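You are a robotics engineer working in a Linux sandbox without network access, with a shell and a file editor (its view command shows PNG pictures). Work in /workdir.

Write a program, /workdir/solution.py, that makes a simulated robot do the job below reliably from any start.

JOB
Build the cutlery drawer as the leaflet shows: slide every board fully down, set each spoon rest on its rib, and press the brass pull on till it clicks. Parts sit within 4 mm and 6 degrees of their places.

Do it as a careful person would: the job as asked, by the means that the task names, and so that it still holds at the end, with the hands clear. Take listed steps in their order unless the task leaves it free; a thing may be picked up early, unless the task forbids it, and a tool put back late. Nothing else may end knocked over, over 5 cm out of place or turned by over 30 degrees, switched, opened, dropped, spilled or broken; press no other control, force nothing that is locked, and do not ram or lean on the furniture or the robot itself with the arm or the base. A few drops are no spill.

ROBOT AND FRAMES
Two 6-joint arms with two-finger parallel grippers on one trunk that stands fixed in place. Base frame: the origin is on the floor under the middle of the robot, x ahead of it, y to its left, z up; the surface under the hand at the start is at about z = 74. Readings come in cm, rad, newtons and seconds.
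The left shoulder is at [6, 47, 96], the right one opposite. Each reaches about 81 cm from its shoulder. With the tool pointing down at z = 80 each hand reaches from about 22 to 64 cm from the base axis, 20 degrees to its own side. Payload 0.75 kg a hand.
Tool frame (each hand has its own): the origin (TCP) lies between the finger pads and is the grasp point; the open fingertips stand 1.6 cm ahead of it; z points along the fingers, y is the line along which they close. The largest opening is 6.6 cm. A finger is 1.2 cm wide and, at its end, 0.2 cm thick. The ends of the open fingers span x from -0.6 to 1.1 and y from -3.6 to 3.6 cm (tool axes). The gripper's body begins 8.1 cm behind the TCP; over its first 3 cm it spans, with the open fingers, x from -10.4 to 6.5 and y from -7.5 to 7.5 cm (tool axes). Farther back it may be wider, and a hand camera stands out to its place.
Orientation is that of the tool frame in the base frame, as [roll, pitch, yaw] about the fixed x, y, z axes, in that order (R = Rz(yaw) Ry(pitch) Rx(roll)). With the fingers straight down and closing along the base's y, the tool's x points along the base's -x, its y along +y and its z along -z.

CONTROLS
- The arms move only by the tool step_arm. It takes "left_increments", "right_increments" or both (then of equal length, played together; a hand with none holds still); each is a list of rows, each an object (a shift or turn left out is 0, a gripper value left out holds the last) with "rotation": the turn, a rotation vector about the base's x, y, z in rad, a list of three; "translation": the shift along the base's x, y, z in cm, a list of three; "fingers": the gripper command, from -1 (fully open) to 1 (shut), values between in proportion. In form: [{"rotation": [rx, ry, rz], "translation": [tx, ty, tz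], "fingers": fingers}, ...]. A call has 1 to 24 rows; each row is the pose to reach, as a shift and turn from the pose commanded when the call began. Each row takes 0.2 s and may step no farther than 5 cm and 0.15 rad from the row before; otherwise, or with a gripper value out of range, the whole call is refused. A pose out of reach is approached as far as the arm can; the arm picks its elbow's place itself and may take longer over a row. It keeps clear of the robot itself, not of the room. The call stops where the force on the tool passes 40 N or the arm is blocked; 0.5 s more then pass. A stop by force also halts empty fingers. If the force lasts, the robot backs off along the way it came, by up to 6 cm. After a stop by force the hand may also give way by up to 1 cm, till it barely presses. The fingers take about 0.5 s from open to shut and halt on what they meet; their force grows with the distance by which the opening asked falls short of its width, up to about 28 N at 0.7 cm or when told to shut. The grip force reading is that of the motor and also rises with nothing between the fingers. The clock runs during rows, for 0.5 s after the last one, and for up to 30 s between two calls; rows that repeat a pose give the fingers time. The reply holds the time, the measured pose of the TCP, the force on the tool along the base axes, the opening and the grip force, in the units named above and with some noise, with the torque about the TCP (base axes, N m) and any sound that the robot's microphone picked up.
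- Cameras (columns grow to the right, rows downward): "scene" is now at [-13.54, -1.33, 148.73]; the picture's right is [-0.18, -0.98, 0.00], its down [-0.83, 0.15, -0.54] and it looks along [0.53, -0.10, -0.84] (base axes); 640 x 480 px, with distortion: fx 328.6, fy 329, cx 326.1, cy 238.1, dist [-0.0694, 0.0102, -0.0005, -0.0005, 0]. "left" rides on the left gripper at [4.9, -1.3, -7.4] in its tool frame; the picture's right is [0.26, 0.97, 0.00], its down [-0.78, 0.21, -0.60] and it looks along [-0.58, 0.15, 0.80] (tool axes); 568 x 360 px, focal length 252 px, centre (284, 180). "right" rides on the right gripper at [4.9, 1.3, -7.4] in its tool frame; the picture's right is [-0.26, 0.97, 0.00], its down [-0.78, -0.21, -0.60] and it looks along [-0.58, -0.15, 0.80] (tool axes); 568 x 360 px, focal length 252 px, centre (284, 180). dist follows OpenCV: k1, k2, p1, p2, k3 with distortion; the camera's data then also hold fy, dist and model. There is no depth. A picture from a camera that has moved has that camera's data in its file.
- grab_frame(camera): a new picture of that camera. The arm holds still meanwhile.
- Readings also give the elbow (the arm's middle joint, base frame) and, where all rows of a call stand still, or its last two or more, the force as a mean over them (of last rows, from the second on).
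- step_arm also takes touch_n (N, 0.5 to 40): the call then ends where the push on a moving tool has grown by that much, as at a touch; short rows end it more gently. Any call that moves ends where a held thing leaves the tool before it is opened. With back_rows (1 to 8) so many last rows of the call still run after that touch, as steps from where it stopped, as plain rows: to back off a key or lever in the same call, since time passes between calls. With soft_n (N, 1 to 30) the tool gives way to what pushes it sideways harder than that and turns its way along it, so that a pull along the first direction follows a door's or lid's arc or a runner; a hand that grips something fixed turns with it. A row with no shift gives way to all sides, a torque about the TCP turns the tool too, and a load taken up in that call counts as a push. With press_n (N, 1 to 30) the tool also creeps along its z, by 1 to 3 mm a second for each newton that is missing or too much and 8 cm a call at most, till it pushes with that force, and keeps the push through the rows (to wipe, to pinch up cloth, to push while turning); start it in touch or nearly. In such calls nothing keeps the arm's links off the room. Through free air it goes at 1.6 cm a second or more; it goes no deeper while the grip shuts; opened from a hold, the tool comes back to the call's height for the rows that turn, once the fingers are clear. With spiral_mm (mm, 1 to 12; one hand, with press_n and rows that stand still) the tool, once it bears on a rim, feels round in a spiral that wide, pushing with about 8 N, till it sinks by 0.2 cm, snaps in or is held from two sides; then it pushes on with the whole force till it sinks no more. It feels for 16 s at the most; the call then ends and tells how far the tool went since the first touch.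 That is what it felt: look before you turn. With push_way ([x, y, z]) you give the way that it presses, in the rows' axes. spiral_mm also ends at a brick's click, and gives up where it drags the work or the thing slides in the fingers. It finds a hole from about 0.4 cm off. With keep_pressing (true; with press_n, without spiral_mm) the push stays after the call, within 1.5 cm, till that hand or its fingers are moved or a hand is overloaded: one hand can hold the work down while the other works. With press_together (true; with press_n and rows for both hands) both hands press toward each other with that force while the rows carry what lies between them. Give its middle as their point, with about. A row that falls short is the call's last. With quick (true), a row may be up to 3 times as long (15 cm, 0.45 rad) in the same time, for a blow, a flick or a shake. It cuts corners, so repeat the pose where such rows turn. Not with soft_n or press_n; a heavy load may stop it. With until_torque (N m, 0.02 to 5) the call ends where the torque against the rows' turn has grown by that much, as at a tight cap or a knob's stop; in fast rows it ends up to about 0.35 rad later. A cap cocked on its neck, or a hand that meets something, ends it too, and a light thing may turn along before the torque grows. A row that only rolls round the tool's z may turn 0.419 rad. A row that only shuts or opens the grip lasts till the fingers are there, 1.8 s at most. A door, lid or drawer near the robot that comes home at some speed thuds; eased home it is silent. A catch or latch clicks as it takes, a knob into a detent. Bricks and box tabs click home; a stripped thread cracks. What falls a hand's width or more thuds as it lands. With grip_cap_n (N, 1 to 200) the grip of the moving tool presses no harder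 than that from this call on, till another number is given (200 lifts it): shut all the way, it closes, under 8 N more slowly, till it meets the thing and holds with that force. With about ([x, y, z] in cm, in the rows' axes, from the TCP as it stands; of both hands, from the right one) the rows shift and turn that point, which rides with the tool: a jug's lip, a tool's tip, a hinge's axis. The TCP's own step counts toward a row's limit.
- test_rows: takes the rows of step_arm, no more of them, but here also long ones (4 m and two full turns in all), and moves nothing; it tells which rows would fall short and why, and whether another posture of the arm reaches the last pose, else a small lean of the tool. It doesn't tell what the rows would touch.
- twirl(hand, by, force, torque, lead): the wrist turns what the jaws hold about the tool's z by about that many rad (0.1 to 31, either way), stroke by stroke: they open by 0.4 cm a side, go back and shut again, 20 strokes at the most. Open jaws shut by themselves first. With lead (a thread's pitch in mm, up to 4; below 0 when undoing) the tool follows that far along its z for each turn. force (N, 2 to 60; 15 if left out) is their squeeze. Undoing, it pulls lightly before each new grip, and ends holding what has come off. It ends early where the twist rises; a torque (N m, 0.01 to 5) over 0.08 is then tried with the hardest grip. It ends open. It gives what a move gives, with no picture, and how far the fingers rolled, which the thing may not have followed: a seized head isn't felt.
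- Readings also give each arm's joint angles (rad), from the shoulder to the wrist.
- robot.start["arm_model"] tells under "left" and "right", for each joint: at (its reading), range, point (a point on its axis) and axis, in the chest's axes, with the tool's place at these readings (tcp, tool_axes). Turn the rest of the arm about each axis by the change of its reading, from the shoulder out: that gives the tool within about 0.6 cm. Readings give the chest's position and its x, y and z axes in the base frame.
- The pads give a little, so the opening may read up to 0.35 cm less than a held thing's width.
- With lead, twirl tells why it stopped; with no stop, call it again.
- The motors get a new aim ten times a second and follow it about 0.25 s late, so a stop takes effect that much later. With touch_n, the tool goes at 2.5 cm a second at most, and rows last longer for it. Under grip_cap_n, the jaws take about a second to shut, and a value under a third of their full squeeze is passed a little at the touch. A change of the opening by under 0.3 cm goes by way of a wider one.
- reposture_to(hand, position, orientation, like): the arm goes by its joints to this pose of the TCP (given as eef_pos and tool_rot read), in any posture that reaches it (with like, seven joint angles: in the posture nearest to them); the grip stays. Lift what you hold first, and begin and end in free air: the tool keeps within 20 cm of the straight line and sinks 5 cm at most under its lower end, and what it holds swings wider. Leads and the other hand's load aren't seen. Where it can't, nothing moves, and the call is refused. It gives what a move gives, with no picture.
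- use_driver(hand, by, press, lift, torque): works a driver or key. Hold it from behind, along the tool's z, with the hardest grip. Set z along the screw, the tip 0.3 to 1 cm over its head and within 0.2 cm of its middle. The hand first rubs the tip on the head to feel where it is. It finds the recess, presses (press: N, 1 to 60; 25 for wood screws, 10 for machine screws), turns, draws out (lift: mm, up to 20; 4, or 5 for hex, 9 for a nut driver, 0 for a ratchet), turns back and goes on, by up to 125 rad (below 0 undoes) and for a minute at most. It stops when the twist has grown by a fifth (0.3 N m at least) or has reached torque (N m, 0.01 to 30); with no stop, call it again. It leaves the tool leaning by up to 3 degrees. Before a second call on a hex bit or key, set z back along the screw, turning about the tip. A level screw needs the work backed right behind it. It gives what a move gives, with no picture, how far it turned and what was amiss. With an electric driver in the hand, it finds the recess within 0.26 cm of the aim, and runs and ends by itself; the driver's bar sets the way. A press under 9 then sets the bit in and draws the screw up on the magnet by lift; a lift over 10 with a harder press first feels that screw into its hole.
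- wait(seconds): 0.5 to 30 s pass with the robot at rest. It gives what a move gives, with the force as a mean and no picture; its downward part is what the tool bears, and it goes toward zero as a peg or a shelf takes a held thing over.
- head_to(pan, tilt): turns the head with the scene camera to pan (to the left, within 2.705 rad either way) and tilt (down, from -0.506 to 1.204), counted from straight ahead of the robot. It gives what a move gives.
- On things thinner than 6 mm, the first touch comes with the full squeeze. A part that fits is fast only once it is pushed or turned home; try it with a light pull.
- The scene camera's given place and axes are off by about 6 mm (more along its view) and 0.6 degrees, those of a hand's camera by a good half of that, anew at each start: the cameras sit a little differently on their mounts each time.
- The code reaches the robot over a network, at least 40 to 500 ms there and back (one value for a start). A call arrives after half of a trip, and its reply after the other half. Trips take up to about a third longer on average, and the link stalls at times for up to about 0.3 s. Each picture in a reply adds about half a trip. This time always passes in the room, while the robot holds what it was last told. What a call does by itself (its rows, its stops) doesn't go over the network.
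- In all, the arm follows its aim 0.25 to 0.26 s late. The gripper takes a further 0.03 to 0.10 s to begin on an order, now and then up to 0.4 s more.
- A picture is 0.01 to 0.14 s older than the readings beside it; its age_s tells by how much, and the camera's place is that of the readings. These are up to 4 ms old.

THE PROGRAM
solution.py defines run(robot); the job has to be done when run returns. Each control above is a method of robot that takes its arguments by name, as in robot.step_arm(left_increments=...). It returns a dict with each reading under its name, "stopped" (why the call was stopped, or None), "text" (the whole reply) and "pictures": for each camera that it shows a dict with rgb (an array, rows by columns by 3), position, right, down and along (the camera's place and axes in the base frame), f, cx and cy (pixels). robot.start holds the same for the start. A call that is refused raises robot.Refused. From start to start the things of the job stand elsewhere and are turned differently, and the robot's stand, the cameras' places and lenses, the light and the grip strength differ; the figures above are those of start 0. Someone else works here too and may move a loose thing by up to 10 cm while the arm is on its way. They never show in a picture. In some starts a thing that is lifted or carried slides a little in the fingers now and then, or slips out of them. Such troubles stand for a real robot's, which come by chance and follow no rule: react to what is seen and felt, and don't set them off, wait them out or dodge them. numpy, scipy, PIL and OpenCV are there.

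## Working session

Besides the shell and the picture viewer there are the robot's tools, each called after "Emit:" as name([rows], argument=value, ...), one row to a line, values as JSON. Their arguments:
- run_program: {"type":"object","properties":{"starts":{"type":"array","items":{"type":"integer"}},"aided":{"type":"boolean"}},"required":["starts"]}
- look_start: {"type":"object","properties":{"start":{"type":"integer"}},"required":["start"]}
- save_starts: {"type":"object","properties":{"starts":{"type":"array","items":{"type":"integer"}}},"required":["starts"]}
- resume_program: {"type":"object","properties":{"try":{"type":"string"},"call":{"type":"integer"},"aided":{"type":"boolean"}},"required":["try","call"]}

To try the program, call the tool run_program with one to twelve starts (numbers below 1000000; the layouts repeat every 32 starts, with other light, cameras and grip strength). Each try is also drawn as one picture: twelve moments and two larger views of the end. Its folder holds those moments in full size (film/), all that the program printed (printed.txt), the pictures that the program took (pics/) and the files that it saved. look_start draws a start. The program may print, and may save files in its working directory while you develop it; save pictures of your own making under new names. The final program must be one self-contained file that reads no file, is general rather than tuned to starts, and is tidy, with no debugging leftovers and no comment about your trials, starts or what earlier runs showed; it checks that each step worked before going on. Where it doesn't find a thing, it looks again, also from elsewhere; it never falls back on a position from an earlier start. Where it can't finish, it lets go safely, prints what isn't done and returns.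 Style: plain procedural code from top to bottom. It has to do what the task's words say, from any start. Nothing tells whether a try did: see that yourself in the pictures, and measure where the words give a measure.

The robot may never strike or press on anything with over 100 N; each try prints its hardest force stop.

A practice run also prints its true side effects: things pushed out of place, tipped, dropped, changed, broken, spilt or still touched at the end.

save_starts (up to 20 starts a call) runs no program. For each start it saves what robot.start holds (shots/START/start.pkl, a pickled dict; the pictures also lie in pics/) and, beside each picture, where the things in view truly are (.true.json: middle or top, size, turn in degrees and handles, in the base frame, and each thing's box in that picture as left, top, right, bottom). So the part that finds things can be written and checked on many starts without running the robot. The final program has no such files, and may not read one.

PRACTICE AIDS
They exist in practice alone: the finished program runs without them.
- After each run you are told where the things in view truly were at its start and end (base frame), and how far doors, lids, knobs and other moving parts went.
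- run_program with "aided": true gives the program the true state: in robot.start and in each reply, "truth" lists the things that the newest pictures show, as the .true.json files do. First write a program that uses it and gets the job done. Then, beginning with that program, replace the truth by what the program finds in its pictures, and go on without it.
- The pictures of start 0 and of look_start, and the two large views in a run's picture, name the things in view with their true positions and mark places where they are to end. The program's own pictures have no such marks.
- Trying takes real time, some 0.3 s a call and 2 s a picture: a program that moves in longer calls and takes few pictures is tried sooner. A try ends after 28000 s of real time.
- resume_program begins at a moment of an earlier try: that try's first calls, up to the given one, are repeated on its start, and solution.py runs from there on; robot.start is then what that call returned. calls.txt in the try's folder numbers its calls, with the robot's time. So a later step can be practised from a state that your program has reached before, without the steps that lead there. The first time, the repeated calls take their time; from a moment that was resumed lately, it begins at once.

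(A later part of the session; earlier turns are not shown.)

View /workdir/v/a.png

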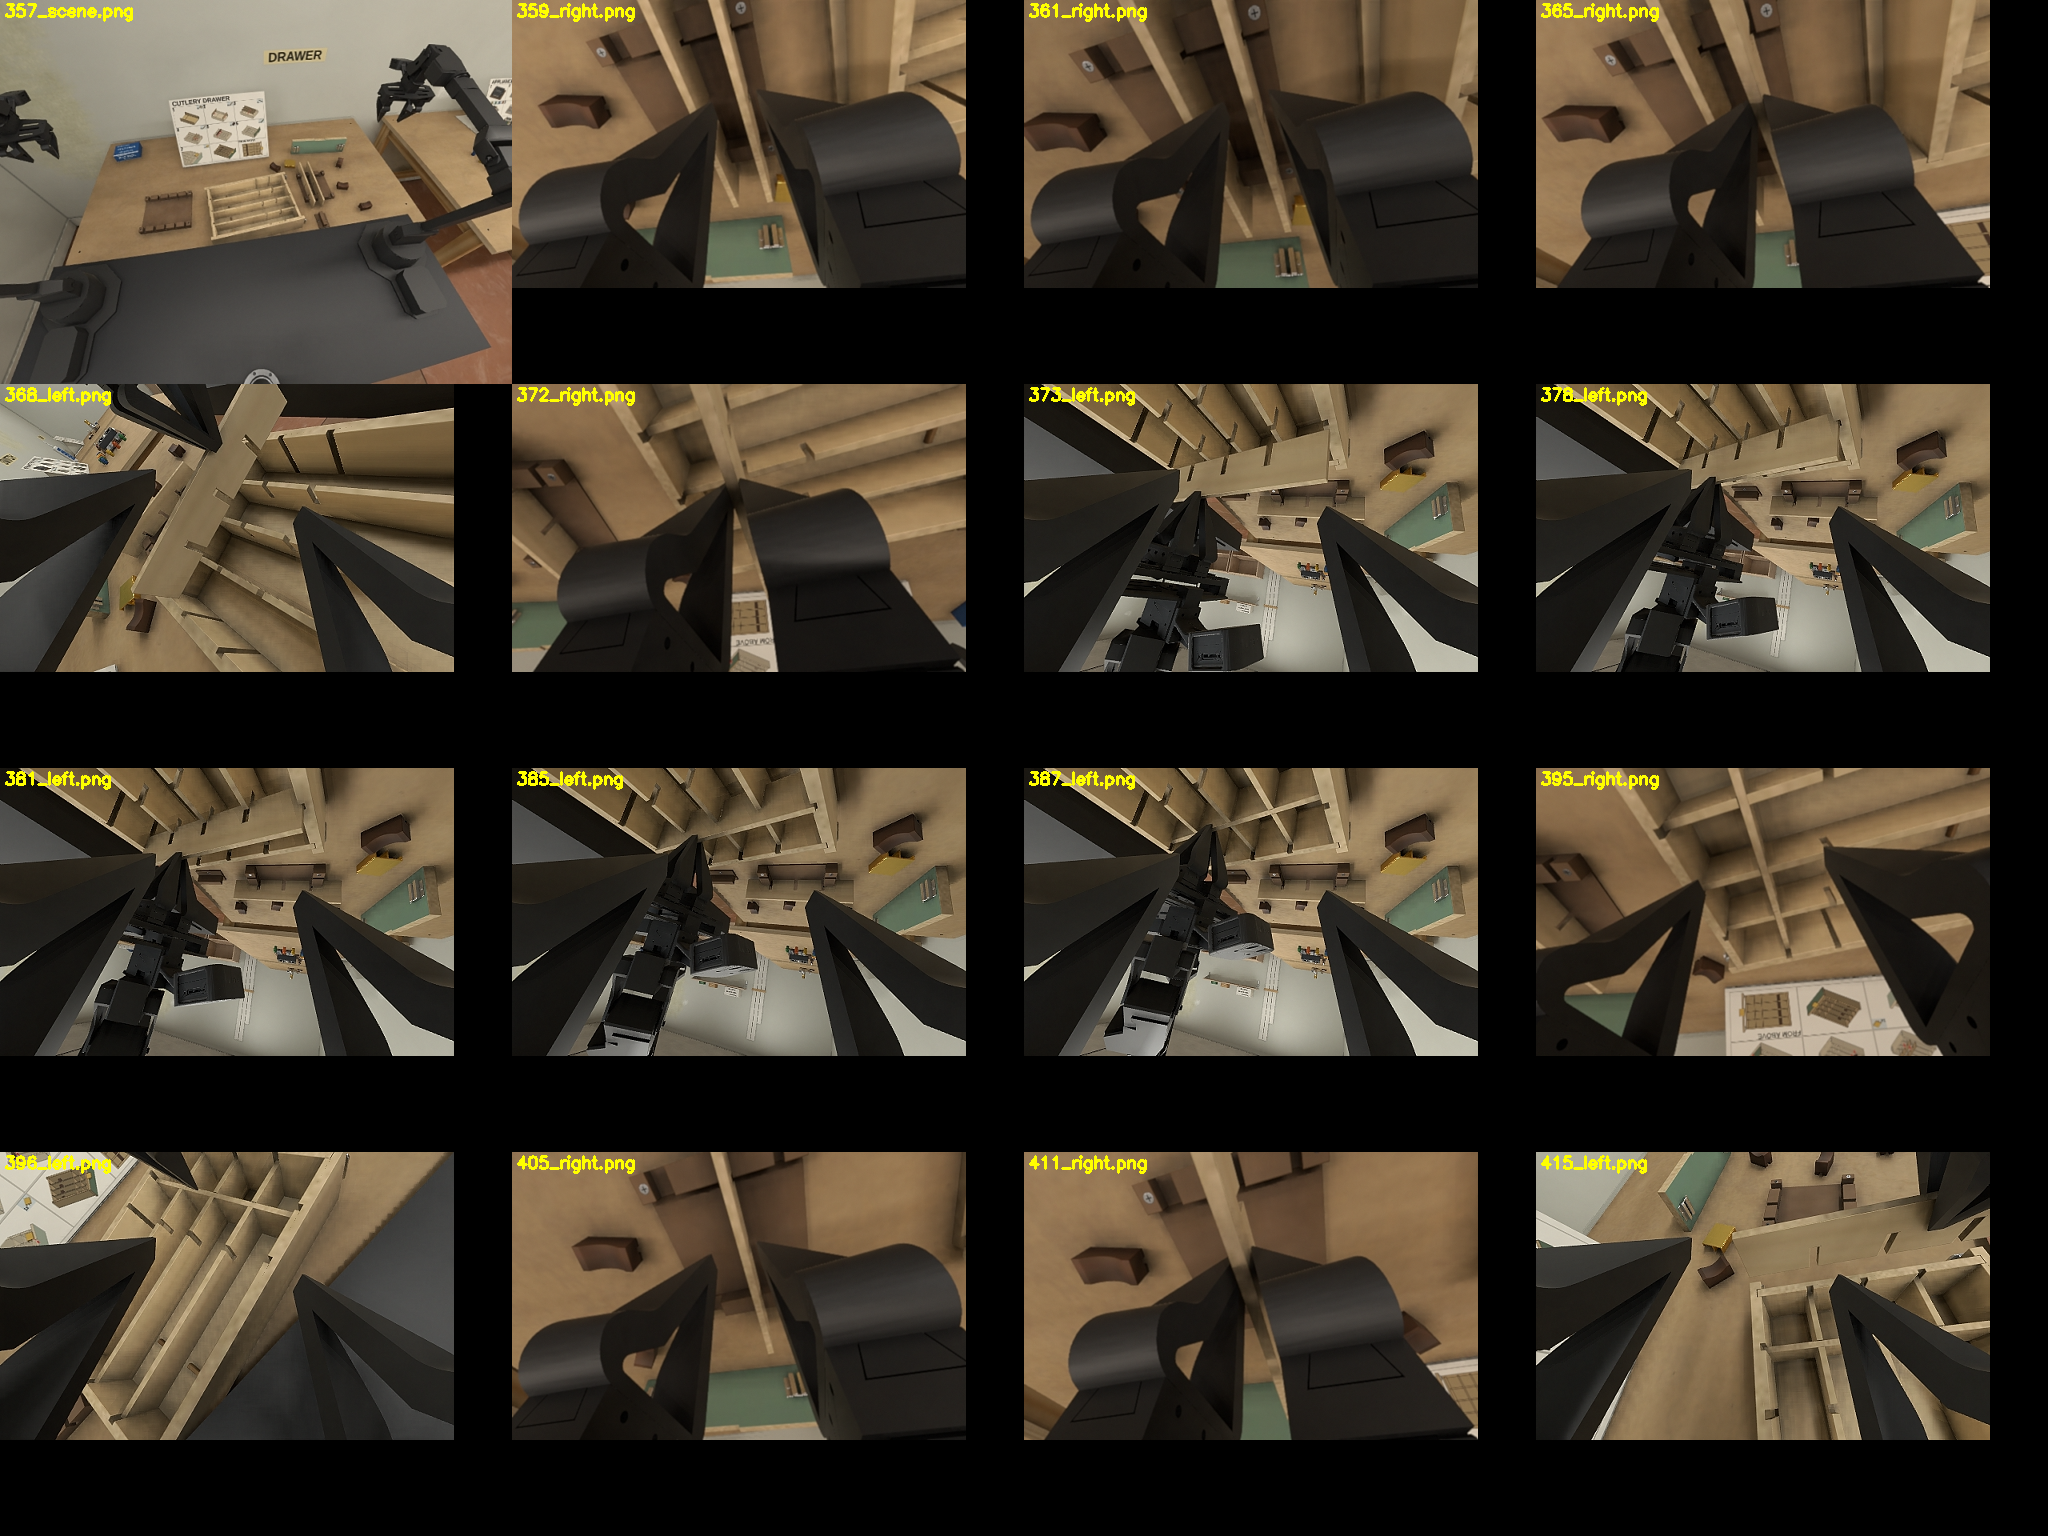

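```bash
cd /workdir && cat src/e_track.py src/j_survey.py
```

```text
# ------------------------------------------------------------------ following the things

FOUND, CLEAR = 0.52, 0.68      # share of its edges from which a thing counts as seen, and as seen well
FIXED = ('left rack', 'right rack', 'leaflet')
RESTING = spread((1, 1, 0.02), (0.1, 0.1, 5))


def new_thing(kind):
    thing = add_frame(None, np.eye(4), np.full(6, 1e-4), kind)
    vars(thing).update(seat=None, home=None, share=None, lead=0, guess=None, sure=True, fallen=False, moves=0)
    return thing


def movables():
    return [thing for thing in W.things if thing.kind not in FIXED]


def in_shell():
    return [W.shell] + [thing for thing in W.things if thing.parent is W.shell]


def allow_motion(thing, amount):
    """Allows for a motion of the thing: by an amount of 1 as from a touch, by 3 as from a push or a slide."""
    play = min(amount, 1)
    if thing in W.held.values():
        sigma = spread((0.07 * amount ** 2, 0.01 * play, 0.12 * amount ** 2), (0.25 * play, 3 * amount, 0.12 * play))
        loosen(thing, sigma, inv(thing.T) @ shift(z=1.35))
        loosen(thing.parent, play * spread(0.015, 0.1), shift(z=-15))
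    elif thing.seat is not None:
        half = thing.shape.high[0]
        fade(thing, thing.home, np.sqrt(1 - play ** 2), spread((0.13, 0.05, 0.02), (0.5, 1 / half, 3 / half)))
    elif thing.parent is not None and thing.parent.kind in RACK_SLOTS:
        loosen(thing, amount * spread((0.4, 0.03, 0.02), (0.4, 0.1, 0.15)))
    elif thing.kind not in FIXED:
        loosen(thing, amount * RESTING / 2, upright=True)


def match(view, wanted):
    """Fits the things to a picture, with more freedom where they or the camera have moved. Tells whether it fitted."""
    start, best, weak = snapshot(), None, []
    for freedom, shaken in ((0, False), (1, False), (0, True), (3, False), (3, True)):
        if best and (freedom and not weak or shaken and (best.mean > CLEAR or view.name not in HANDS)):
            continue
        restore(start)
        for thing in weak:
            allow_motion(thing, freedom)
        if shaken:
            at = W.arm[view.name].at
            W.cov[at, at] += np.diag(JOINT_OFFSETS / 6) ** 2
            loosen(W.hand[view.name], 3 * SLACK)
        shares, mean = fit(view, wanted)
        score = sum(share or 0 for share in shares) + mean - 0.05 * np.sqrt(freedom) * (1 + len(weak)) - 0.15 * shaken
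        if best is None or score > best.score:
            best = SimpleNamespace(score=score, shares=shares, mean=mean, state=snapshot())
        poor = [thing for thing, share in zip(wanted, best.shares) if thing.seat is None and thing is not W.held.get(view.name)
                and share is not None and share < (FOUND + 0.08 if freedom else CLEAR)]
        weak += [thing for thing in poor if thing not in weak]
        if not poor and best.mean > CLEAR:
            break
    restore(best.state)
    for thing, share in zip(wanted, best.shares):
        thing.share = share
    if any(thing.share is not None and thing.share < FOUND - 0.1 * (thing not in weak) for thing in wanted):
        restore(start)
        seen = [thing for thing in wanted if is_seen(thing)]
        best.mean = fit(view, seen)[1] if seen else 0
    if best.mean >= FOUND + 0.08:
        W.mismatches[view.name] = 0
        return True
    restore(start)
    W.mismatches[view.name] += 1
    for thing in wanted:
        thing.share = thing.share and min(thing.share, FOUND - 0.01)
    return False


def look(camera, wanted=None):
    wanted = wanted or movables()
    for thing in wanted:
        allow_motion(thing, 0.05)
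    return match(take_view(camera), wanted)


def is_seen(thing):
    return (thing.share or 0) >= FOUND


def shell_is_seen():
    return np.mean([thing.share for thing in in_shell() if thing.share is not None] or 0) >= FOUND


def fit_afresh(view, wanted, enough):
    """The best of several fits, for a camera whose pose is hardly known. Tells whether it has been taken."""
    start, results = snapshot(), []
    for _ in range(8):
        restore(start)
        results.append((fit(view, wanted)[1], snapshot()))
        if results[-1][0] > enough + 0.12:
            break
    share, state = max(results, key=lambda result: result[0])
    restore(state if share > enough else start)
    return share > enough


# ------------------------------------------------------------------ getting to know the scene

WHOLE_TABLE = (20, 76, -68, 46)
CERTAIN = 0.11                 # the lead from which it is clear which way round a thing stands
FIRM = (0.03, 0.2)             # play in height and lean of what stands right on the table


def aim_head(pan, tilt):
    W.robot.head_to(pan=pan, tilt=tilt)
    picture = W.robot.grab_frame(camera='scene')['pictures']['scene']
    put(W.camera['scene'], None, camera_pose(picture), SCENE_MOUNT)
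    return make_view('scene', picture['rgb'])


def list_things():
    W.shell = new_thing('shell')
    W.missing = [W.shell]
    for kind, slots in RACK_SLOTS.items():
        W.missing.append(new_thing(kind))
        for board, y in slots:
            put(new_thing(board), W.missing[-1], shift(0, y, 0.6), spread((0.3, 0.06, 0.03), (1, 0.1, 0.3)))
    W.missing += [new_thing(kind) for kind in ['leaflet', 'front', 'pull'] + ['spoon rest'] * 4]


def search(thing, view, area=WHOLE_TABLE, least=0.6, hints=()):
    """Searches a picture for a thing, in the ways in which it may stand or lie."""
    kind = thing.kind
    if kind in RACK_SLOTS:
        return find(thing, view, headings(12, 3), (30, 62, 8, 50) if kind == 'left rack' else (30, 62, -55, -12), FIRM, 0.5)
    if kind == 'leaflet':
        return find(thing, view, [T @ LEAFLET_LEAN for T in headings(36, 3, -90)], (58, 84, -24, 18), (0.3, 2), 0.45)
    play = (1, 6) if thing.fallen else {'shell': FIRM, 'spoon rest': FIRM, 'pull': (0.5, 3)}.get(kind, (0.4, 1))
    found = find(thing, view, resting(kind, thing.fallen), area, play, 0.45 if kind == 'shell' else least, hints)
    thing.sure = found and kind in ('shell', 'spoon rest') and not thing.fallen and thing.share > 0.7 and thing.lead > 0.05
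    return found


def peer(hand, point, distances, liking, margin=3):
    """Takes a picture of a point from the clear posture that is liked best."""
    joints = viewpoints(hand, np.array([point]), distances, 200)
    joints = joints[arm_room(hand, joints) > margin] if len(joints) else joints
    for q in sorted(joints, key=liking, reverse=True)[:4]:
        if travel(hand, q, 6.6):
            return take_view(hand)
    return None


def hand_near(point):
    hand = 'left' if point[1] > 0 else 'right'
    return OTHER[hand] if W.held[hand] else hand


def eye_at(hand, q):
    return (tool_at(hand, q) @ W.camera[hand].T)[:3, 3]


def calibrate_arm(hand):
    """Finds the offsets of an arm's joints from looks at the things, with the forearm rolled this way and that."""
    wanted, done = [thing for thing in movables() if thing.sure or thing is W.shell], 0
    point, arm = place(W.shell)[:3, 3] * [1, 0.5, 1] - [0, 10 * MIRROR[hand], 0], W.arm[hand]
    arm.T, W.cov[arm.at], W.cov[:, arm.at], W.mismatches[hand] = np.zeros(6), 0, 0, 0
    W.cov[arm.at, arm.at] = np.diag(JOINT_OFFSETS ** 2)

    def liking(q):
        return np.log(1 + len(edges_in_view(hand, q, wanted)[2].uv)) - abs(q[3] - (0, 1, -1)[done])

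    for _ in range(7):
        view = peer(hand, point, (30, 44), liking, 7)
        done += view is not None and fit_afresh(view, wanted, 0.66)
        if done == 3:
            break
    park(hand)
    return done > 0


def inspect(thing):
    """Looks at a thing from close by, till it is clear whether it is there and which way round it stands."""
    hits, misses, thing.lead = 0, 0, min(thing.lead, 0.03)
    for _ in range(6):
        T = place(thing)
        point, axis = carry(T, thing.shape.middle), T[:3, int(thing.shape.radius > 5)]
        hand = hand_near(point)

        def liking(q):
            sight = point - eye_at(hand, q)
            count = len(edges_in_view(hand, q, [thing])[2].uv)
            return 2.5 * np.log(1 + count) + 4 * min(abs(sight @ axis) / np.linalg.norm(sight), 0.75) + 0.3 * W.random.normal()

        view = peer(hand, point, np.array([13, 22]) + thing.shape.radius, liking)
        if view is not None:
            match(view, [other for other in movables() if other.sure])
            found = search(thing, view, around(point, 7), 0.68, [T])
            hits, misses = hits + found, misses + (not found)
            if found and thing.lead >= CERTAIN and hits > misses + (thing.share < 0.8) or misses > hits + 1:
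                break
    thing.sure = hits >= misses
    if not thing.sure:
        lose(thing)
    return thing.sure


def in_sight(eye, points):
    far = np.linalg.norm(points - eye, axis=1)
    return cast(bodies(), eye, (points - eye) / far[:, None])[0] > far


def hunt(thing):
    """Searches for a part with the hands' cameras: near where it is guessed to be, and where the head can't see."""
    points = np.pad(pixel_grid(W.table_edge - 2, -66, 76, 44, 2).reshape(-1, 2), ((0, 0), (0, 1)), constant_values=TABLE_Z + 0.5)
    points = points[room(np.pad(points, ((0, 0), (0, 1)))[:, None], obstacles(), 0) > 0]
    distances = cdist(points, points, 'chebyshev')
    chance = np.where((distances < 3) @ ~in_sight(place(W.camera['scene'])[:3, 3], points), 1, 0.1)
    if thing.guess is not None:
        away = np.linalg.norm(points - thing.guess[:3, 3], axis=1)
        chance = chance / (1 + (away / 20) ** 2) + 5 * (away < 5)
    for _ in range(10):
        best = np.argmax(np.exp(-(distances / 8) ** 2) @ chance)
        hand, spot = hand_near(points[best]), np.flatnonzero(distances[best] < 11)
        view = peer(hand, points[best], np.array([22, 32]) + thing.shape.radius,
                    lambda q: in_sight(eye_at(hand, q), points[spot]) @ chance[spot])
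        chance[spot] *= np.where(in_sight(eye_at(hand, true_joints(hand)), points[spot]), 0.05, 0.5)
        if view is not None:
            match(view, movables())
            if search(thing, view, around(points[best], 12), 0.65) and inspect(thing):
                return True
    thing.guess = None
    return False


def find_again(thing):
    """Searches for a thing that isn't where it was taken to be: first about where it last stood, at last as fallen over."""
    if thing in W.things:
        thing.guess = place(thing)
    lose(thing)
    for hand in HANDS:
        park(hand)
    view, thing.lead = take_view('scene'), 0.03
    match(view, movables())
    if thing.guess is not None:
        hints = [thing.guess @ shift(x) for x in (-1.5, 0, 1.5)]
        if search(thing, view, around(thing.guess[:3, 3], 15), hints=hints) and inspect(thing):
            return True
    if search(thing, view) and inspect(thing) or (thing.fallen or thing.shape.radius < 5) and hunt(thing):
        return True
    if thing.fallen or thing is W.shell:
        return False
    thing.fallen = True
    return find_again(thing)


def survey():
    """Finds all the things and the errors of both arms. Tells whether the work can begin."""
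    for hand in HANDS:
        fit_afresh(make_view(hand, W.robot.start['pictures'][hand]['rgb']), [W.hand[hand]], 0.78)
    for hand in HANDS:
        park(hand)
    list_things()
    for pan, tilt in ((-0.15, 0.9), (0.1, 1.0), (-0.35, 1.0)):
        view = aim_head(pan, tilt)
        W.table_edge = table_edge(view)
        if movables():
            match(view, movables())
        for least in (0.75, 0.6):
            for thing in list(W.missing):
                search(thing, view, least=least if thing.kind == 'spoon rest' else 0.6)
        if not any(thing.kind in ('shell', *RACK_SLOTS) for thing in W.missing):
            break
    else:
        return False
    if not all([calibrate_arm(hand) for hand in HANDS]):
        return False
    for thing in [thing for thing in W.things if not thing.sure]:
        inspect(thing)
    for thing in [thing for thing in W.missing if thing.kind not in FIXED]:
        find_again(thing)
    return W.shell in W.things
```

```bash
cd /workdir; sed -n '/^def make_view/,/^def bodies/p;/^def fit(/,$p' src/d_vision.py | head -150; sed -n '/^def lose/,$p' src/e_yfind.py; sed -n '/^def begin/,/^def step/p' src/f_motion.py | head -70; grep -n "^def " src/c_estimate.py src/d_vision.py; cat tf.py; grep CHECKPOINT runs/044_start475/log.txt runs/044_start390/log.txt | grep -v " k"
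```

```text
def make_view(name, rgb):
    lens = W.lens[name]
    if lens.dist is not None:
        maps = cv2.initUndistortRectifyMap(lens.K, np.array(lens.dist, float), None, lens.K, lens.size, cv2.CV_32FC1)
        rgb = cv2.remap(rgb, *maps, cv2.INTER_CUBIC)
    image = cv2.GaussianBlur(rgb.astype(np.float32), (0, 0), 0.6)
    view = SimpleNamespace(name=name, K=lens.K, size=lens.size, T=place(W.camera[name]), image=image)
    lens.tone = lens.tone or table_tone(view)
    view.like = tints(image, lens.tone)
    return view


def take_view(name):
    return make_view(name, W.robot.grab_frame(camera=name)['pictures'][name]['rgb'])


def project(view, points):
    c = (points - view.T[:3, 3]) @ view.T[:3, :3]
    return c[..., :2] / np.maximum(c[..., 2:], 0.1) * view.K[[0, 1], [0, 1]] + view.K[:2, 2], c


def pixel_rays(view, uv):
    d = np.c_[(uv - view.K[:2, 2]) / view.K[[0, 1], [0, 1]], np.ones(len(uv))] @ view.T[:3, :3].T
    return d / np.linalg.norm(d, axis=1, keepdims=True)


def edge_samples(view, scene, wanted, gap):
    """Visible points on the edges of the wanted frames' bodies, with the contrast expected across them."""
    chosen = [n for n, body in enumerate(scene) if body[0] in wanted]
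    edges = np.concatenate([carry(scene[n][2], scene[n][1].edges) for n in chosen])
    owner = np.concatenate([[n] * len(scene[n][1].edges) for n in chosen])
    (width, height), K, eye = view.size, view.K, view.T[:3, 3]
    c = project(view, edges)[1]
    first, last = np.zeros(len(edges)), np.ones(len(edges))
    for border in ([K[0, 0], 0, K[0, 2] - 3], [-K[0, 0], 0, width - 4 - K[0, 2]],
                   [0, K[1, 1], K[1, 2] - 3], [0, -K[1, 1], height - 4 - K[1, 2]]):
        a, b = c[:, 0] @ border, c[:, 1] @ border
        t = a / np.where(np.abs(a - b) < 1e-9, 1e-9, a - b)
        first = np.where(a < 0, np.maximum(first, np.where(b < 0, 2, t)), first)
        last = np.where((b < 0) & (a >= 0), np.minimum(last, t), last)
    k = np.flatnonzero(last > first)
    ends = edges[k, :1] + np.c_[first[k], last[k]][:, :, None] * (edges[k, 1:] - edges[k, :1])
    uv, c = project(view, ends)
    span = uv[:, 1] - uv[:, 0]
    length = np.linalg.norm(span, axis=1)
    count = np.where(length > 3, np.maximum(1, (length - 2) // gap), 0).astype(int)
    e = np.repeat(np.arange(len(k)), count)
    s = (np.arange(len(e)) - np.repeat(np.cumsum(count) - count, count) + 0.5) / count[e]
    in_space = s / c[e, 1, 2] / (s / c[e, 1, 2] + (1 - s) / c[e, 0, 2])
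    points, uv = ends[e, 0] + in_space[:, None] * (ends[e, 1] - ends[e, 0]), uv[e, 0] + s[:, None] * span[e]
    far = np.linalg.norm(points - eye, axis=1)
    i = np.flatnonzero(cast(scene, eye, pixel_rays(view, uv))[0] > far - 0.03)
    e, tangent = e[i], span[e[i]] / length[e[i], None]
    normal, body = tangent[:, ::-1] * [-1, 1], owner[k[e]]
    beside = cast(scene, eye, pixel_rays(view, np.vstack([uv[i] - 1.5 * normal, uv[i] + 1.5 * normal])))
    distance, material, light, who = [x.reshape(2, -1) for x in beside]
    sign = np.where((material == STEEL).any(0), 0, np.log(light[1] / light[0]))
    sign = np.where(np.isin(material, (BRASS, GREEN)).any(0) & (sign != 0), np.where(material[0] == material[1], 0.1, 1), sign)
    keep = ((distance > far[i] - 0.6) | (who == body)).all(0) & ~((material == ROBOT) & (who != body)).any(0)
    samples = dict(points=points[i], uv=uv[i], normal=normal, tangent=tangent, body=body, edge=k[e], sign=sign,
                   half=np.minimum(gap, length[e] / count[e] - 1) / 2, material=material.T, far=far[i])
    return SimpleNamespace(**{name: values[keep] for name, values in samples.items()})


def edge_profiles(view, S, reach):
    """Strength of the edges met at each pixel step along each sample's normal, and their place between pixels."""
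    line = S.uv[:, None] + np.arange(-reach - 2, reach + 3)[:, None] * S.normal[:, None]
    colour = 0
    for k in (-0.75, -0.25, 0.25, 0.75):
        at = (line + (k * S.half[:, None] * S.tangent)[:, None]).astype(np.float32)
        colour = colour + cv2.remap(view.image, at[..., 0], at[..., 1], cv2.INTER_LINEAR, None, cv2.BORDER_REPLICATE) / 4
    slope, grey = (colour[:, 2:] - colour[:, :-2]) / 2, colour.mean(2)
    size = np.sqrt((slope ** 2).mean(2))
    before, middle, after = size[:, :-2], size[:, 1:-1], size[:, 2:]
    peak = (middle >= after) & (middle > before)
    fraction = np.where(peak, (after - before) / (2 * np.maximum(2 * middle - after - before, 1e-6)), 0)
    contrast = 3 * middle / ((grey[:, 4:] + grey[:, :-4]) / 2 + 15)
    agrees = np.sign(slope[:, 1:-1].mean(2)) * S.sign[:, None]
    worth = np.where(np.abs(S.sign)[:, None] < 0.15, 0.6, np.where(agrees > 0, 1, np.where(agrees > -0.3, 0.4, 0.05)))
    for material in (BRASS, GREEN):
        i = np.flatnonzero((S.material == material).any(1))
        if len(i):
            like = cv2.remap(view.like[..., material], *line[i].astype(np.float32).transpose(2, 0, 1), cv2.INTER_LINEAR)
            like, inside = np.stack([like[:, :-4], like[:, 4:]]), (S.material[i] == material).T[..., None]
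            worth[i] = 0.2 + 0.8 * np.clip(2 * np.where(inside, like, 1).min(0) - 1.4 * np.where(inside, 0, like).max(0), 0, 1)
    return np.where(peak, worth * contrast ** 2 / (contrast ** 2 + 0.005), 0), fraction


def attraction(strength, fraction, width):
    """For each half-pixel place on each normal: the score there, and the place of the edge that draws it."""
    steps = strength.shape[1]
    best = np.argsort(-strength, 1)[:, :max(3, steps // 4)]
    heights = np.take_along_axis(strength, best, 1).astype(np.float32)
    peaks = (best + np.take_along_axis(fraction, best, 1)).astype(np.float32)
    x = np.arange(2 * steps - 1, dtype=np.float32) / 2
    score = np.zeros((len(best), len(x)), np.float32)
    aim = np.zeros_like(score)
    for height, peak in zip(heights.T[:, :, None], peaks.T[:, :, None]):
        value = height / (1 + ((x - peak) / width) ** 2) ** 2
        aim, score = np.where(value > score, peak, aim), np.maximum(value, score)
    return score, aim - steps // 2


def sample_twists(view, S):
    """How far each sample moves along its normal (pixels) for a twist of its body."""
    c, n = project(view, S.points)[1], S.normal * view.K[[0, 1], [0, 1]]
    g = np.c_[n / c[:, 2:], -(n * c[:, :2]).sum(1) / c[:, 2] ** 2] @ view.T[:3, :3].T
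    return np.c_[g, np.cross(S.points, g)]


def sample_jacobian(view, scene, S):
    G, J, camera = sample_twists(view, S), np.zeros((len(S.uv), len(W.cov))), twist(W.camera[view.name])
    for n in np.unique(S.body):
        J[S.body == n] = G[S.body == n] @ (twist(scene[n][0]) - camera)
    return J


def sample_weights(view, S, scores):
    """The samples of one edge share most of their error."""
    together = np.bincount(S.edge, scores)[S.edge]
    return scores / (0.12 + together * (0.06 + (0.015 * view.K[0, 0] / S.far) ** 2))


def align(J, now, profiles, widths, tries):
    """Best of several robust fits; the unknowns are in standard deviations and now is how far they have moved."""
    size, reach, rows = J.shape[1], profiles[0].shape[1] // 2, np.arange(len(J))
    outer = (J[:, :, None] * J[:, None]).reshape(len(J), -1)
    X = W.random.normal(size=(tries, size)) * W.random.uniform(0.3, 1.4, (tries, 1)) - now
    X[0] = 0
    for width in widths:
        (score, aim), trust = attraction(*profiles, width), 1 / (1 + width ** 2)
        for _ in range(3):
            moved = X.astype(np.float32) @ J.T
            at = np.clip(np.round(2 * (moved + reach)).astype(int), 0, 4 * reach)
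            weight = score[rows, at] * (np.abs(moved) <= reach)
            curvature = trust * (weight @ outer).reshape(-1, size, size) + np.eye(size)
            pull = trust * (weight * (aim[rows, at] - moved)) @ J - now - X
            X = X + np.linalg.solve(curvature, pull[..., None])[..., 0]
        order = np.argsort(((X + now) ** 2).sum(1) - weight.sum(1))[:max(1, len(X) * 2 // 3)]
        X = X[order]
    return X[0]


def fit(view, wanted):
def fit(view, wanted):
    """Corrects the estimate till the edges of the wanted frames lie on those in the picture.
    """Corrects the estimate till the edges of the wanted frames lie on those in the picture.


    Returns for each of them the share of its edges that was found (None if too little of it is in view),
def lose(thing):
    W.things = [other for other in W.things if thing not in (other, other.parent)]
    if thing not in W.missing:
        W.missing.append(thing)


def suppose(thing, view, T, play):
    """Takes it that the thing is where the camera sees T, within this play (cm, degrees) of its height and lean."""
    put(thing, W.camera[view.name], inv(view.T) @ T, spread(0.5, 15))
    loosen(thing, spread((0, 0, 6), 0), inv(T) @ along(T[:3, 3], view.T[:3, 3]))
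    attach(thing, None)
    constrain(thing, None, T, spread((50, 50, play[0]), (play[1], play[1], min(15, 45 / thing.shape.radius))), upright=True)


def turned_apart(kind, A, B):
    twin = rot_z(np.pi) if kind in EITHER_WAY else rot_y(np.pi * (kind == 'end board'))
    return min(np.linalg.norm(offset(A, U)[3:]) for U in (B, B @ pose(twin)))


def shown(view, thing):
    """How much of a part the picture shows, in the part's own colour."""
    shape, scene = thing.shape, bodies()
    uv = project(view, carry(place(thing), shape.middle + W.random.uniform(-0.45, 0.45, (80, 3)) * (shape.high - shape.low)))[0]
    uv = uv[((uv > 0) & (uv < view.size)).all(1)]
    _, material, _, who = cast(scene, view.T[:3, 3], pixel_rays(view, uv))
    own = np.isin(who, [n for n, other in enumerate(W.things) if thing in (other, other.parent)])
    return view.like[uv[:, 1].astype(int), uv[:, 0].astype(int), material] @ own / 80


def is_plausible(view, thing, others):
    """Whether a thing, where it is taken to be, stays out of the others and shows well enough."""
    middle = np.r_[carry(place(thing), thing.shape.middle), 0]
    return thing.kind in FIXED or room(middle[None], others, 0) > 0.3 and shown(view, thing) > 0.27


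def find(thing, view, turns, area, play, least, hints=()):
    """Searches the picture for the thing, together with the parts that stand in it. Tells whether it is there.

    Its lead tells by how much it suits the picture better than when turned otherwise; hinted poses carry it on."""
    parts = [child for child in W.frames if child.parent is thing and child not in W.missing]
    things, missing, start = list(W.things), list(W.missing), snapshot()
    lose(thing)
    shapes, others = [(thing.shape, np.eye(4))] + [(part.shape, part.T) for part in parts], [
        (other.shape, place(other)) for other in movables()]
    likely = likely_poses(view, shapes, turns, area, 10 if thing.kind == 'pull' or thing.fallen else 6)
    W.things, results = W.things + [thing] + parts, []

    def try_pose(score, T):
        restore(start)
        view.T = place(W.camera[view.name])
        suppose(thing, view, T, play)
        wanted = parts + [thing] * (thing.kind not in FIXED)
        share, T = min(fit(view, wanted)[1] if wanted else score, 1.1), place(thing)
        score, hinted = score or share - 0.12, any(turned_apart(thing.kind, T, hint) < 0.25 for hint in hints)
        if share > 0 and is_plausible(view, thing, others):
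            rank = (share + score) / 2 + hinted * thing.lead + (0.15 * np.log(view.found + 1) if wanted else 0)
            results.append(SimpleNamespace(score=score, value=(share + score) / 2, rank=rank, T=T, state=snapshot()))

    for candidate in [(score, T) for score, T in likely if score > max(likely[0][0] - 0.13, 0.45)] + [(0, T) for T in hints]:
        try_pose(*candidate)
    for best in sorted(results, key=lambda result: result.rank)[-1:] * (thing.kind not in FIXED):
        for axis in np.eye(3)[2 * (best.T[2, 2] > 0.8):]:
            try_pose(best.score, best.T @ shift(*thing.shape.middle) @ pose(rot(np.pi * axis)) @ shift(*-thing.shape.middle))
    best = max(results, key=lambda result: result.rank, default=None)
    thing.share = best.value if best else 0
    if thing.share <= least:
        restore(start)
        W.things, W.missing = things, missing
        thing.guess = likely[0][1] if likely and thing.guess is None else thing.guess
        return False
    restore(best.state)
    thing.lead = min([0.12] + [best.rank - other.rank for other in results if turned_apart(thing.kind, best.T, other.T) > 0.25])
    W.missing.remove(thing)
    return True


def resting(kind, fallen):
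    """The ways in which a part can stand on the table (the pull also tipped onto its lip) and, once fallen, lie on it."""
    shape, poses = SHAPES[kind], []
    turns = [np.eye(3)] + [rot_x(0.4)] * (kind == 'pull')
    turns += [rot_x(QUARTER), rot_x(-QUARTER), rot_x(np.pi), rot_y(QUARTER), rot_y(-QUARTER)] * fallen
    for R in turns:
        corners = (shape.outline - shape.middle) @ R.T
        if R[2, 2] > 0.9 or np.ptp(corners[:, 2]) < 3.2 * np.ptp(corners[:, :2], axis=0).min():
            span = 180 if abs(R[2, 2]) > 0.9 and kind in EITHER_WAY else 360
            poses += [T @ pose(R, (0, 0, -corners[:, 2].min())) @ shift(*-shape.middle)
                      for T in headings(span, min(15, 80 / shape.radius))]
    return poses


def around(point, reach):
    return point[0] - reach, point[0] + reach, point[1] - reach, point[1] + reach


def table_edge(view):
    """From how far ahead the table is seen."""
    grid = pixel_grid(18, -45, 45, 45, 0.5)
    u, v = project(view, np.dstack([grid, np.full(grid.shape[:2], TABLE_Z)]))[0].astype(np.float32).transpose(2, 0, 1)
    table = cv2.remap(view.like[..., TABLE], u, v, cv2.INTER_LINEAR).mean(0)
    return grid[0, np.argmax(table > 0.6 * table.max()), 0]


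src/c_estimate.py:4:def add_frame(parent, T, sigma, kind=None):
src/c_estimate.py:13:def place(frame):
src/c_estimate.py:21:def place_in(frame, reference):
src/c_estimate.py:25:def true_joints(hand):
src/c_estimate.py:29:def twist(frame):
src/c_estimate.py:38:def twist_in(frame, reference):
src/c_estimate.py:42:def correct(step):
src/c_estimate.py:47:def snapshot():
src/c_estimate.py:51:def restore(state):
src/c_estimate.py:57:def loosen(frame, sigma, about=np.eye(4), upright=False):
src/c_estimate.py:63:def fade(frame, home, kept, sigma):
src/c_estimate.py:71:def put(frame, parent, T, sigma, upright=False):
src/c_estimate.py:78:def attach(frame, parent):
src/c_estimate.py:86:def constrain(frame, reference, T, sigma, upright=False):
src/c_estimate.py:95:def read(reply):
src/c_estimate.py:108:def camera_pose(picture):
src/c_estimate.py:113:def begin(robot):
src/d_vision.py:8:def along(start, end):
src/d_vision.py:15:def arm_bodies(hand, q, opening):
src/d_vision.py:27:def bodies():
src/d_vision.py:35:def hit_pieces(pieces, origin, rays):
src/d_vision.py:50:def cast(scene, origin, rays):
src/d_vision.py:74:def soft(x):
src/d_vision.py:78:def colours(image):
src/d_vision.py:83:def table_tone(view):
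src/d_vision.py:92:def tints(image, tone):
src/d_vision.py:108:def make_view(name, rgb):
src/d_vision.py:120:def take_view(name):
src/d_vision.py:124:def project(view, points):
src/d_vision.py:129:def pixel_rays(view, uv):
src/d_vision.py:134:def edge_samples(view, scene, wanted, gap):
src/d_vision.py:172:def edge_profiles(view, S, reach):
src/d_vision.py:196:def attraction(strength, fraction, width):
src/d_vision.py:211:def sample_twists(view, S):
src/d_vision.py:218:def sample_jacobian(view, scene, S):
src/d_vision.py:225:def sample_weights(view, S, scores):
src/d_vision.py:231:def align(J, now, profiles, widths, tries):
src/d_vision.py:251:def fit(view, wanted):
from solution import *
import solution as so
from mont import mont
def start(s): return SimpleNamespace(start=pickle.load(open(f'shots/{s}/start.pkl','rb')))
if __name__=='__main__':
  ims=[]
  for s in (0,23):
    r=start(s); begin(r)
    for h in HANDS:
        v=make_view(h,r.start['pictures'][h]['rgb']); m0=W.camera[h].T.copy(); t=time.time()
        print(s,h,fit(v,[W.hand[h]]),W.camera[h].T[:3,3]-m0[:3,3],time.time()-t); ims.append(overlay(v,[W.hand[h]],1.4))
  mont(ims,'v/a.png',2)
runs/044_start475/log.txt:[161] CHECKPOINT s call 55
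runs/044_start475/log.txt:[234] CHECKPOINT 1 call 93
runs/044_start475/log.txt:[392] CHECKPOINT 2 call 197
runs/044_start475/log.txt:[429] CHECKPOINT 2f-1 call 217
runs/044_start475/log.txt:[563] CHECKPOINT 3 call 285
runs/044_start475/log.txt:[675] CHECKPOINT 4 call 340
runs/044_start475/log.txt:[842] CHECKPOINT 5 call 418
runs/044_start475/log.txt:[881] CHECKPOINT 5f-1 call 438
runs/044_start475/log.txt:[1034] CHECKPOINT 6 call 503
runs/044_start390/log.txt:[207] CHECKPOINT s call 71
runs/044_start390/log.txt:[242] CHECKPOINT 0f-1 call 90
runs/044_start390/log.txt:[365] CHECKPOINT 1 call 153
runs/044_start390/log.txt:[651] CHECKPOINT 2 call 322
runs/044_start390/log.txt:[688] CHECKPOINT 2f-1 call 342
runs/044_start390/log.txt:[869] CHECKPOINT 3 call 433
runs/044_start390/log.txt:[986] CHECKPOINT 4 call 489
runs/044_start390/log.txt:[1082] CHECKPOINT 5 call 534
runs/044_start390/log.txt:[1117] CHECKPOINT 5f-1 call 553
runs/044_start390/log.txt:[1246] CHECKPOINT 6 call 613
```

```bash
cd /workdir && sed -n '251,291p' src/d_vision.py; sed -n '57,143p' src/c_estimate.py; grep -n -A12 "^def joints_for" src/a_geometry.py; grep -n "^CROSS_X\|^LONG_Y\|RIB_Y\b.*=\|END_X.*=" src/b_shapes.py; grep -n -B1 -A32 "^def slide_shell" src/h_skills.py
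```

```text
def fit(view, wanted):
    """Corrects the estimate till the edges of the wanted frames lie on those in the picture.

    Returns for each of them the share of its edges that was found (None if too little of it is in view),
    and a mean of these."""
    root = np.linalg.cholesky((W.cov + W.cov.T) / 2 + 1e-11 * np.eye(len(W.cov)))
    moved, reach = np.zeros(len(root)), None
    for stage in ('coarse', 'medium', 'fine', 'last'):
        view.T, scene = place(W.camera[view.name]), bodies()
        S = edge_samples(view, scene, wanted, 4.0 if stage in ('fine', 'last') or len(wanted) < 2 else 7.0)
        if len(S.uv) < 6:
            return [None] * len(wanted), 0
        J = sample_jacobian(view, scene, S) @ root
        if stage == 'last':
            break
        values, vectors = np.linalg.eigh(J.T @ J)
        basis = vectors[:, -int(np.clip((values > 0.05).sum(), 1, 18)):]
        if reach is None:
            reach = int(np.clip(3 * np.percentile(np.linalg.norm(J, axis=1), 90) + 2, 3, 60))
            tries = 1 if reach < 5 else 40 if reach < 12 else 150 if reach < 35 else 300
        else:
            reach, tries = min(reach, 8 if stage == 'medium' else 4), 1
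        widths = [w for w in (17, 12, 8, 5, 3, 2, 1.3) if w <= max(reach / 2.5, 2)]
        step = align((J @ basis).astype(np.float32), basis.T @ moved, edge_profiles(view, S, reach), widths, tries)
        step = basis @ (step + basis.T @ moved) - moved
        correct(root @ step)
        moved += step
    profiles = edge_profiles(view, S, 3)
    score, aim = (table[:, 6] for table in attraction(*profiles, 1.3))
    weights = sample_weights(view, S, score * score.clip(0, 0.4) / 0.4)
    narrowed = np.linalg.inv(J.T @ (J * weights[:, None]) + np.eye(len(root)))
    step = narrowed @ (J.T @ (weights * aim) - moved)
    correct(root @ step)
    W.cov, view.T = root @ narrowed @ root.T, place(W.camera[view.name])
    score = attraction(*profiles, 1.3 if view.name == 'scene' else 2.2)[0][:, 6]
    expected = np.where(np.abs(S.sign) > 0.25, 1.0, np.where(S.sign == 0, 0.4, 0.3))
    owned = np.array([np.isin(S.body, [n for n, body in enumerate(scene) if body[0] is frame]) for frame in wanted])
    found, due, view.found = owned @ score, owned @ expected + 1e-6, score.sum()
    return [a / b if b > 4 else None for a, b in zip(found, due)], np.average(found / due, weights=np.sqrt(due))


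def loosen(frame, sigma, about=np.eye(4), upright=False):
    """Allows that the frame has moved by sigma: about a place in it, or (upright) along the base's axes."""
    motion = adjoint(pose(place(frame)[:3, :3].T) if upright else about)
    W.cov[frame.at, frame.at] += motion @ np.diag(np.square(sigma)) @ motion.T


def fade(frame, home, kept, sigma):
    """Keeps only a part of what is known of how the frame strays from its home, which it does by sigma."""
    frame.T = home @ nudge(offset(home, frame.T) * kept)
    W.cov[frame.at] *= kept
    W.cov[:, frame.at] *= kept
    loosen(frame, sigma * np.sqrt(1.002 - kept ** 2))


def put(frame, parent, T, sigma, upright=False):
    """Forgets what was known of the frame's pose."""
    frame.parent, frame.T = parent, T
    W.cov[frame.at], W.cov[:, frame.at] = 0, 0
    loosen(frame, np.asarray(sigma) + 1e-5, upright=upright)


def attach(frame, parent):
    change = np.eye(len(W.cov))
    change[frame.at] = twist_in(frame, parent)
    W.cov = change @ W.cov @ change.T
    frame.T, frame.parent = place_in(frame, parent), parent
    loosen(frame, np.full(6, 1e-4))


def constrain(frame, reference, T, sigma, upright=False):
    """Takes in that the frame lies at T in the reference, within sigma along its own or (upright) the base's axes."""
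    axes = np.kron(np.eye(2), place(frame)[:3, :3] if upright else np.eye(3))
    J = axes @ twist_in(frame, reference)
    gain = np.linalg.solve(J @ W.cov @ J.T + np.diag(np.square(sigma)), J @ W.cov).T
    W.cov = W.cov - gain @ J @ W.cov
    correct(gain @ axes @ offset(place_in(frame, reference), T))


def read(reply):
    """Takes in the readings of a reply. What the joints' offsets don't explain of a hand's pose fades as it moves."""
    W.reply = reply
    W.clicks += any(sound in str(reply.get('heard')) for sound in ('snap', 'click'))
    for hand in HANDS:
        roll, pitch, yaw = reply[hand + '_tool_rot']
        T = pose(rot_z(yaw) @ rot_y(pitch) @ rot_x(roll), reply[hand + '_eef_pos'])
        q = joints_near(hand, T, np.delete(reply[hand + '_joint angles'], 2))
        moved = np.linalg.norm(q - W.q.get(hand, q))
        fade(W.hand[hand], np.eye(4), np.exp(-moved / 0.5 - min(moved, 0.02)), SLACK)
        W.q[hand], W.opening[hand] = q, max(reply[hand + '_gripper_width'], 0.0)


def camera_pose(picture):
    left, _, right = np.linalg.svd(np.array([picture['right'], picture['down'], picture['along']], float).T)
    return pose(left @ right, picture['position'])


def begin(robot):
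    start = robot.start
    vars(W).clear()
    vars(W).update(robot=robot, cov=np.zeros((0, 0)), frames=[], things=[], missing=[], q={}, opening={}, arm={}, hand={},
                   camera={}, lens={}, held={}, width={}, clicks=0, setbacks=0, aim={}, friction={}, friction_cov={},
                   failed={hand: [] for hand in HANDS}, mismatches=dict.fromkeys(start['pictures'], 0),
                   random=np.random.default_rng(0))
    for hand in HANDS:
        W.arm[hand] = add_frame(None, np.zeros(6), JOINT_OFFSETS)
        W.arm[hand].arm = hand
        W.hand[hand] = add_frame(W.arm[hand], np.eye(4), SLACK)
        W.held[hand], W.friction[hand] = None, np.stack([np.zeros(6), DEAD_BAND], 1)
        W.friction_cov[hand] = np.array([np.diag([0.01, 0.35 * band]) ** 2 for band in DEAD_BAND])
    read(start)
    for hand in HANDS:
        W.aim[hand] = tool_at(hand, W.q[hand])
        mount = inv(W.aim[hand]) @ camera_pose(start['pictures'][hand])
        W.camera[hand] = add_frame(W.hand[hand], mount, spread(0.25, 0.3))
    W.camera['scene'] = add_frame(None, camera_pose(start['pictures']['scene']), SCENE_MOUNT)
    for name, picture in start['pictures'].items():
        K = np.array([[picture['f'], 0, picture['cx'] - 0.5], [0, picture.get('fy', picture['f']), picture['cy'] - 0.5],
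                      [0, 0, 1.0]])
        W.lens[name] = SimpleNamespace(K=K, size=picture['rgb'].shape[1::-1], dist=picture.get('dist'), tone=None)


JOINT_OFFSETS = np.array([24, 22, 28, 50, 45, 45]) / 1000
SLACK, SCENE_MOUNT = spread(0.14, 0.4), spread((0.6, 0.6, 1.0), 0.6)




147:def joints_for(hand, T):
148-    """Joint angles for one or many tool poses, and about by how many cm each is within the arm's reach."""
149-    s = MIRROR[hand]
150-    wrist = T[..., :3, 3] - T[..., :3, 2] * WRIST_TO_TCP - shoulder(hand)
151-    far, out = np.linalg.norm(wrist, axis=-1), np.hypot(wrist[..., 0], wrist[..., 1])
152-    waist = np.arctan2(wrist[..., 1], wrist[..., 0])
153-    bend = np.arccos(np.clip((far ** 2 - UPPER_ARM ** 2 - FOREARM ** 2) / (2 * UPPER_ARM * FOREARM), -1, 1))
154-    lean = np.arctan2(out, wrist[..., 2]) - np.arctan2(FOREARM * np.sin(bend), UPPER_ARM + FOREARM * np.cos(bend))
155-    cw, sw, cp, sp = [f(angle)[..., None] for angle in (waist, lean + bend) for f in (np.cos, np.sin)]
156-    outward, sideways = cw * T[..., 0, :3] + sw * T[..., 1, :3], cw * T[..., 1, :3] - sw * T[..., 0, :3]
157-    across, ahead = cp * outward - sp * T[..., 2, :3], sp * outward + cp * T[..., 2, :3]
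158-    q = np.stack([s * waist, lean - ELBOW_KINK, bend + ELBOW_KINK, s * np.arctan2(sideways[..., 2], across[..., 2]),
159-                  np.arccos(np.clip(ahead[..., 2], -1, 1)), s * np.arctan2(ahead[..., 1], -ahead[..., 0])], -1)
129:END_X, CROSS_X, LONG_X, RIB_X = (-15.95, 15.15), (3.825, 9.33), -0.4, -9.4
130:LONG_Y, RIB_Y = (-5.45, 0.0, 5.45), (-8.175, -2.725, 2.725, 8.175)
225-
226:def slide_shell(path):
227-    """Slides the shell along the path, with a new grip where need be. Tells whether it has come to the end."""
228-    for _ in range(5):
229-        hold = hold_on_shell(path)
230-        if hold is None:
231-            return False
232-        hand, grip, last = hold
233-        park(OTHER[hand])
234-        if not grasp(hand, W.shell, grip):
235-            return False
236-        path = path[drag(hand, path[:last + 1]):]
237-        let_go(hand, GRIP_SPOTS['shell'][4])
238-        lift(hand, 5)
239-        allow_motion(W.shell, 0.5)
240-        look(hand, in_shell())
241-        path[0] = place(W.shell)
242-        if len(path) < 3:
243-            return True
244-    return False
245-
246-
```

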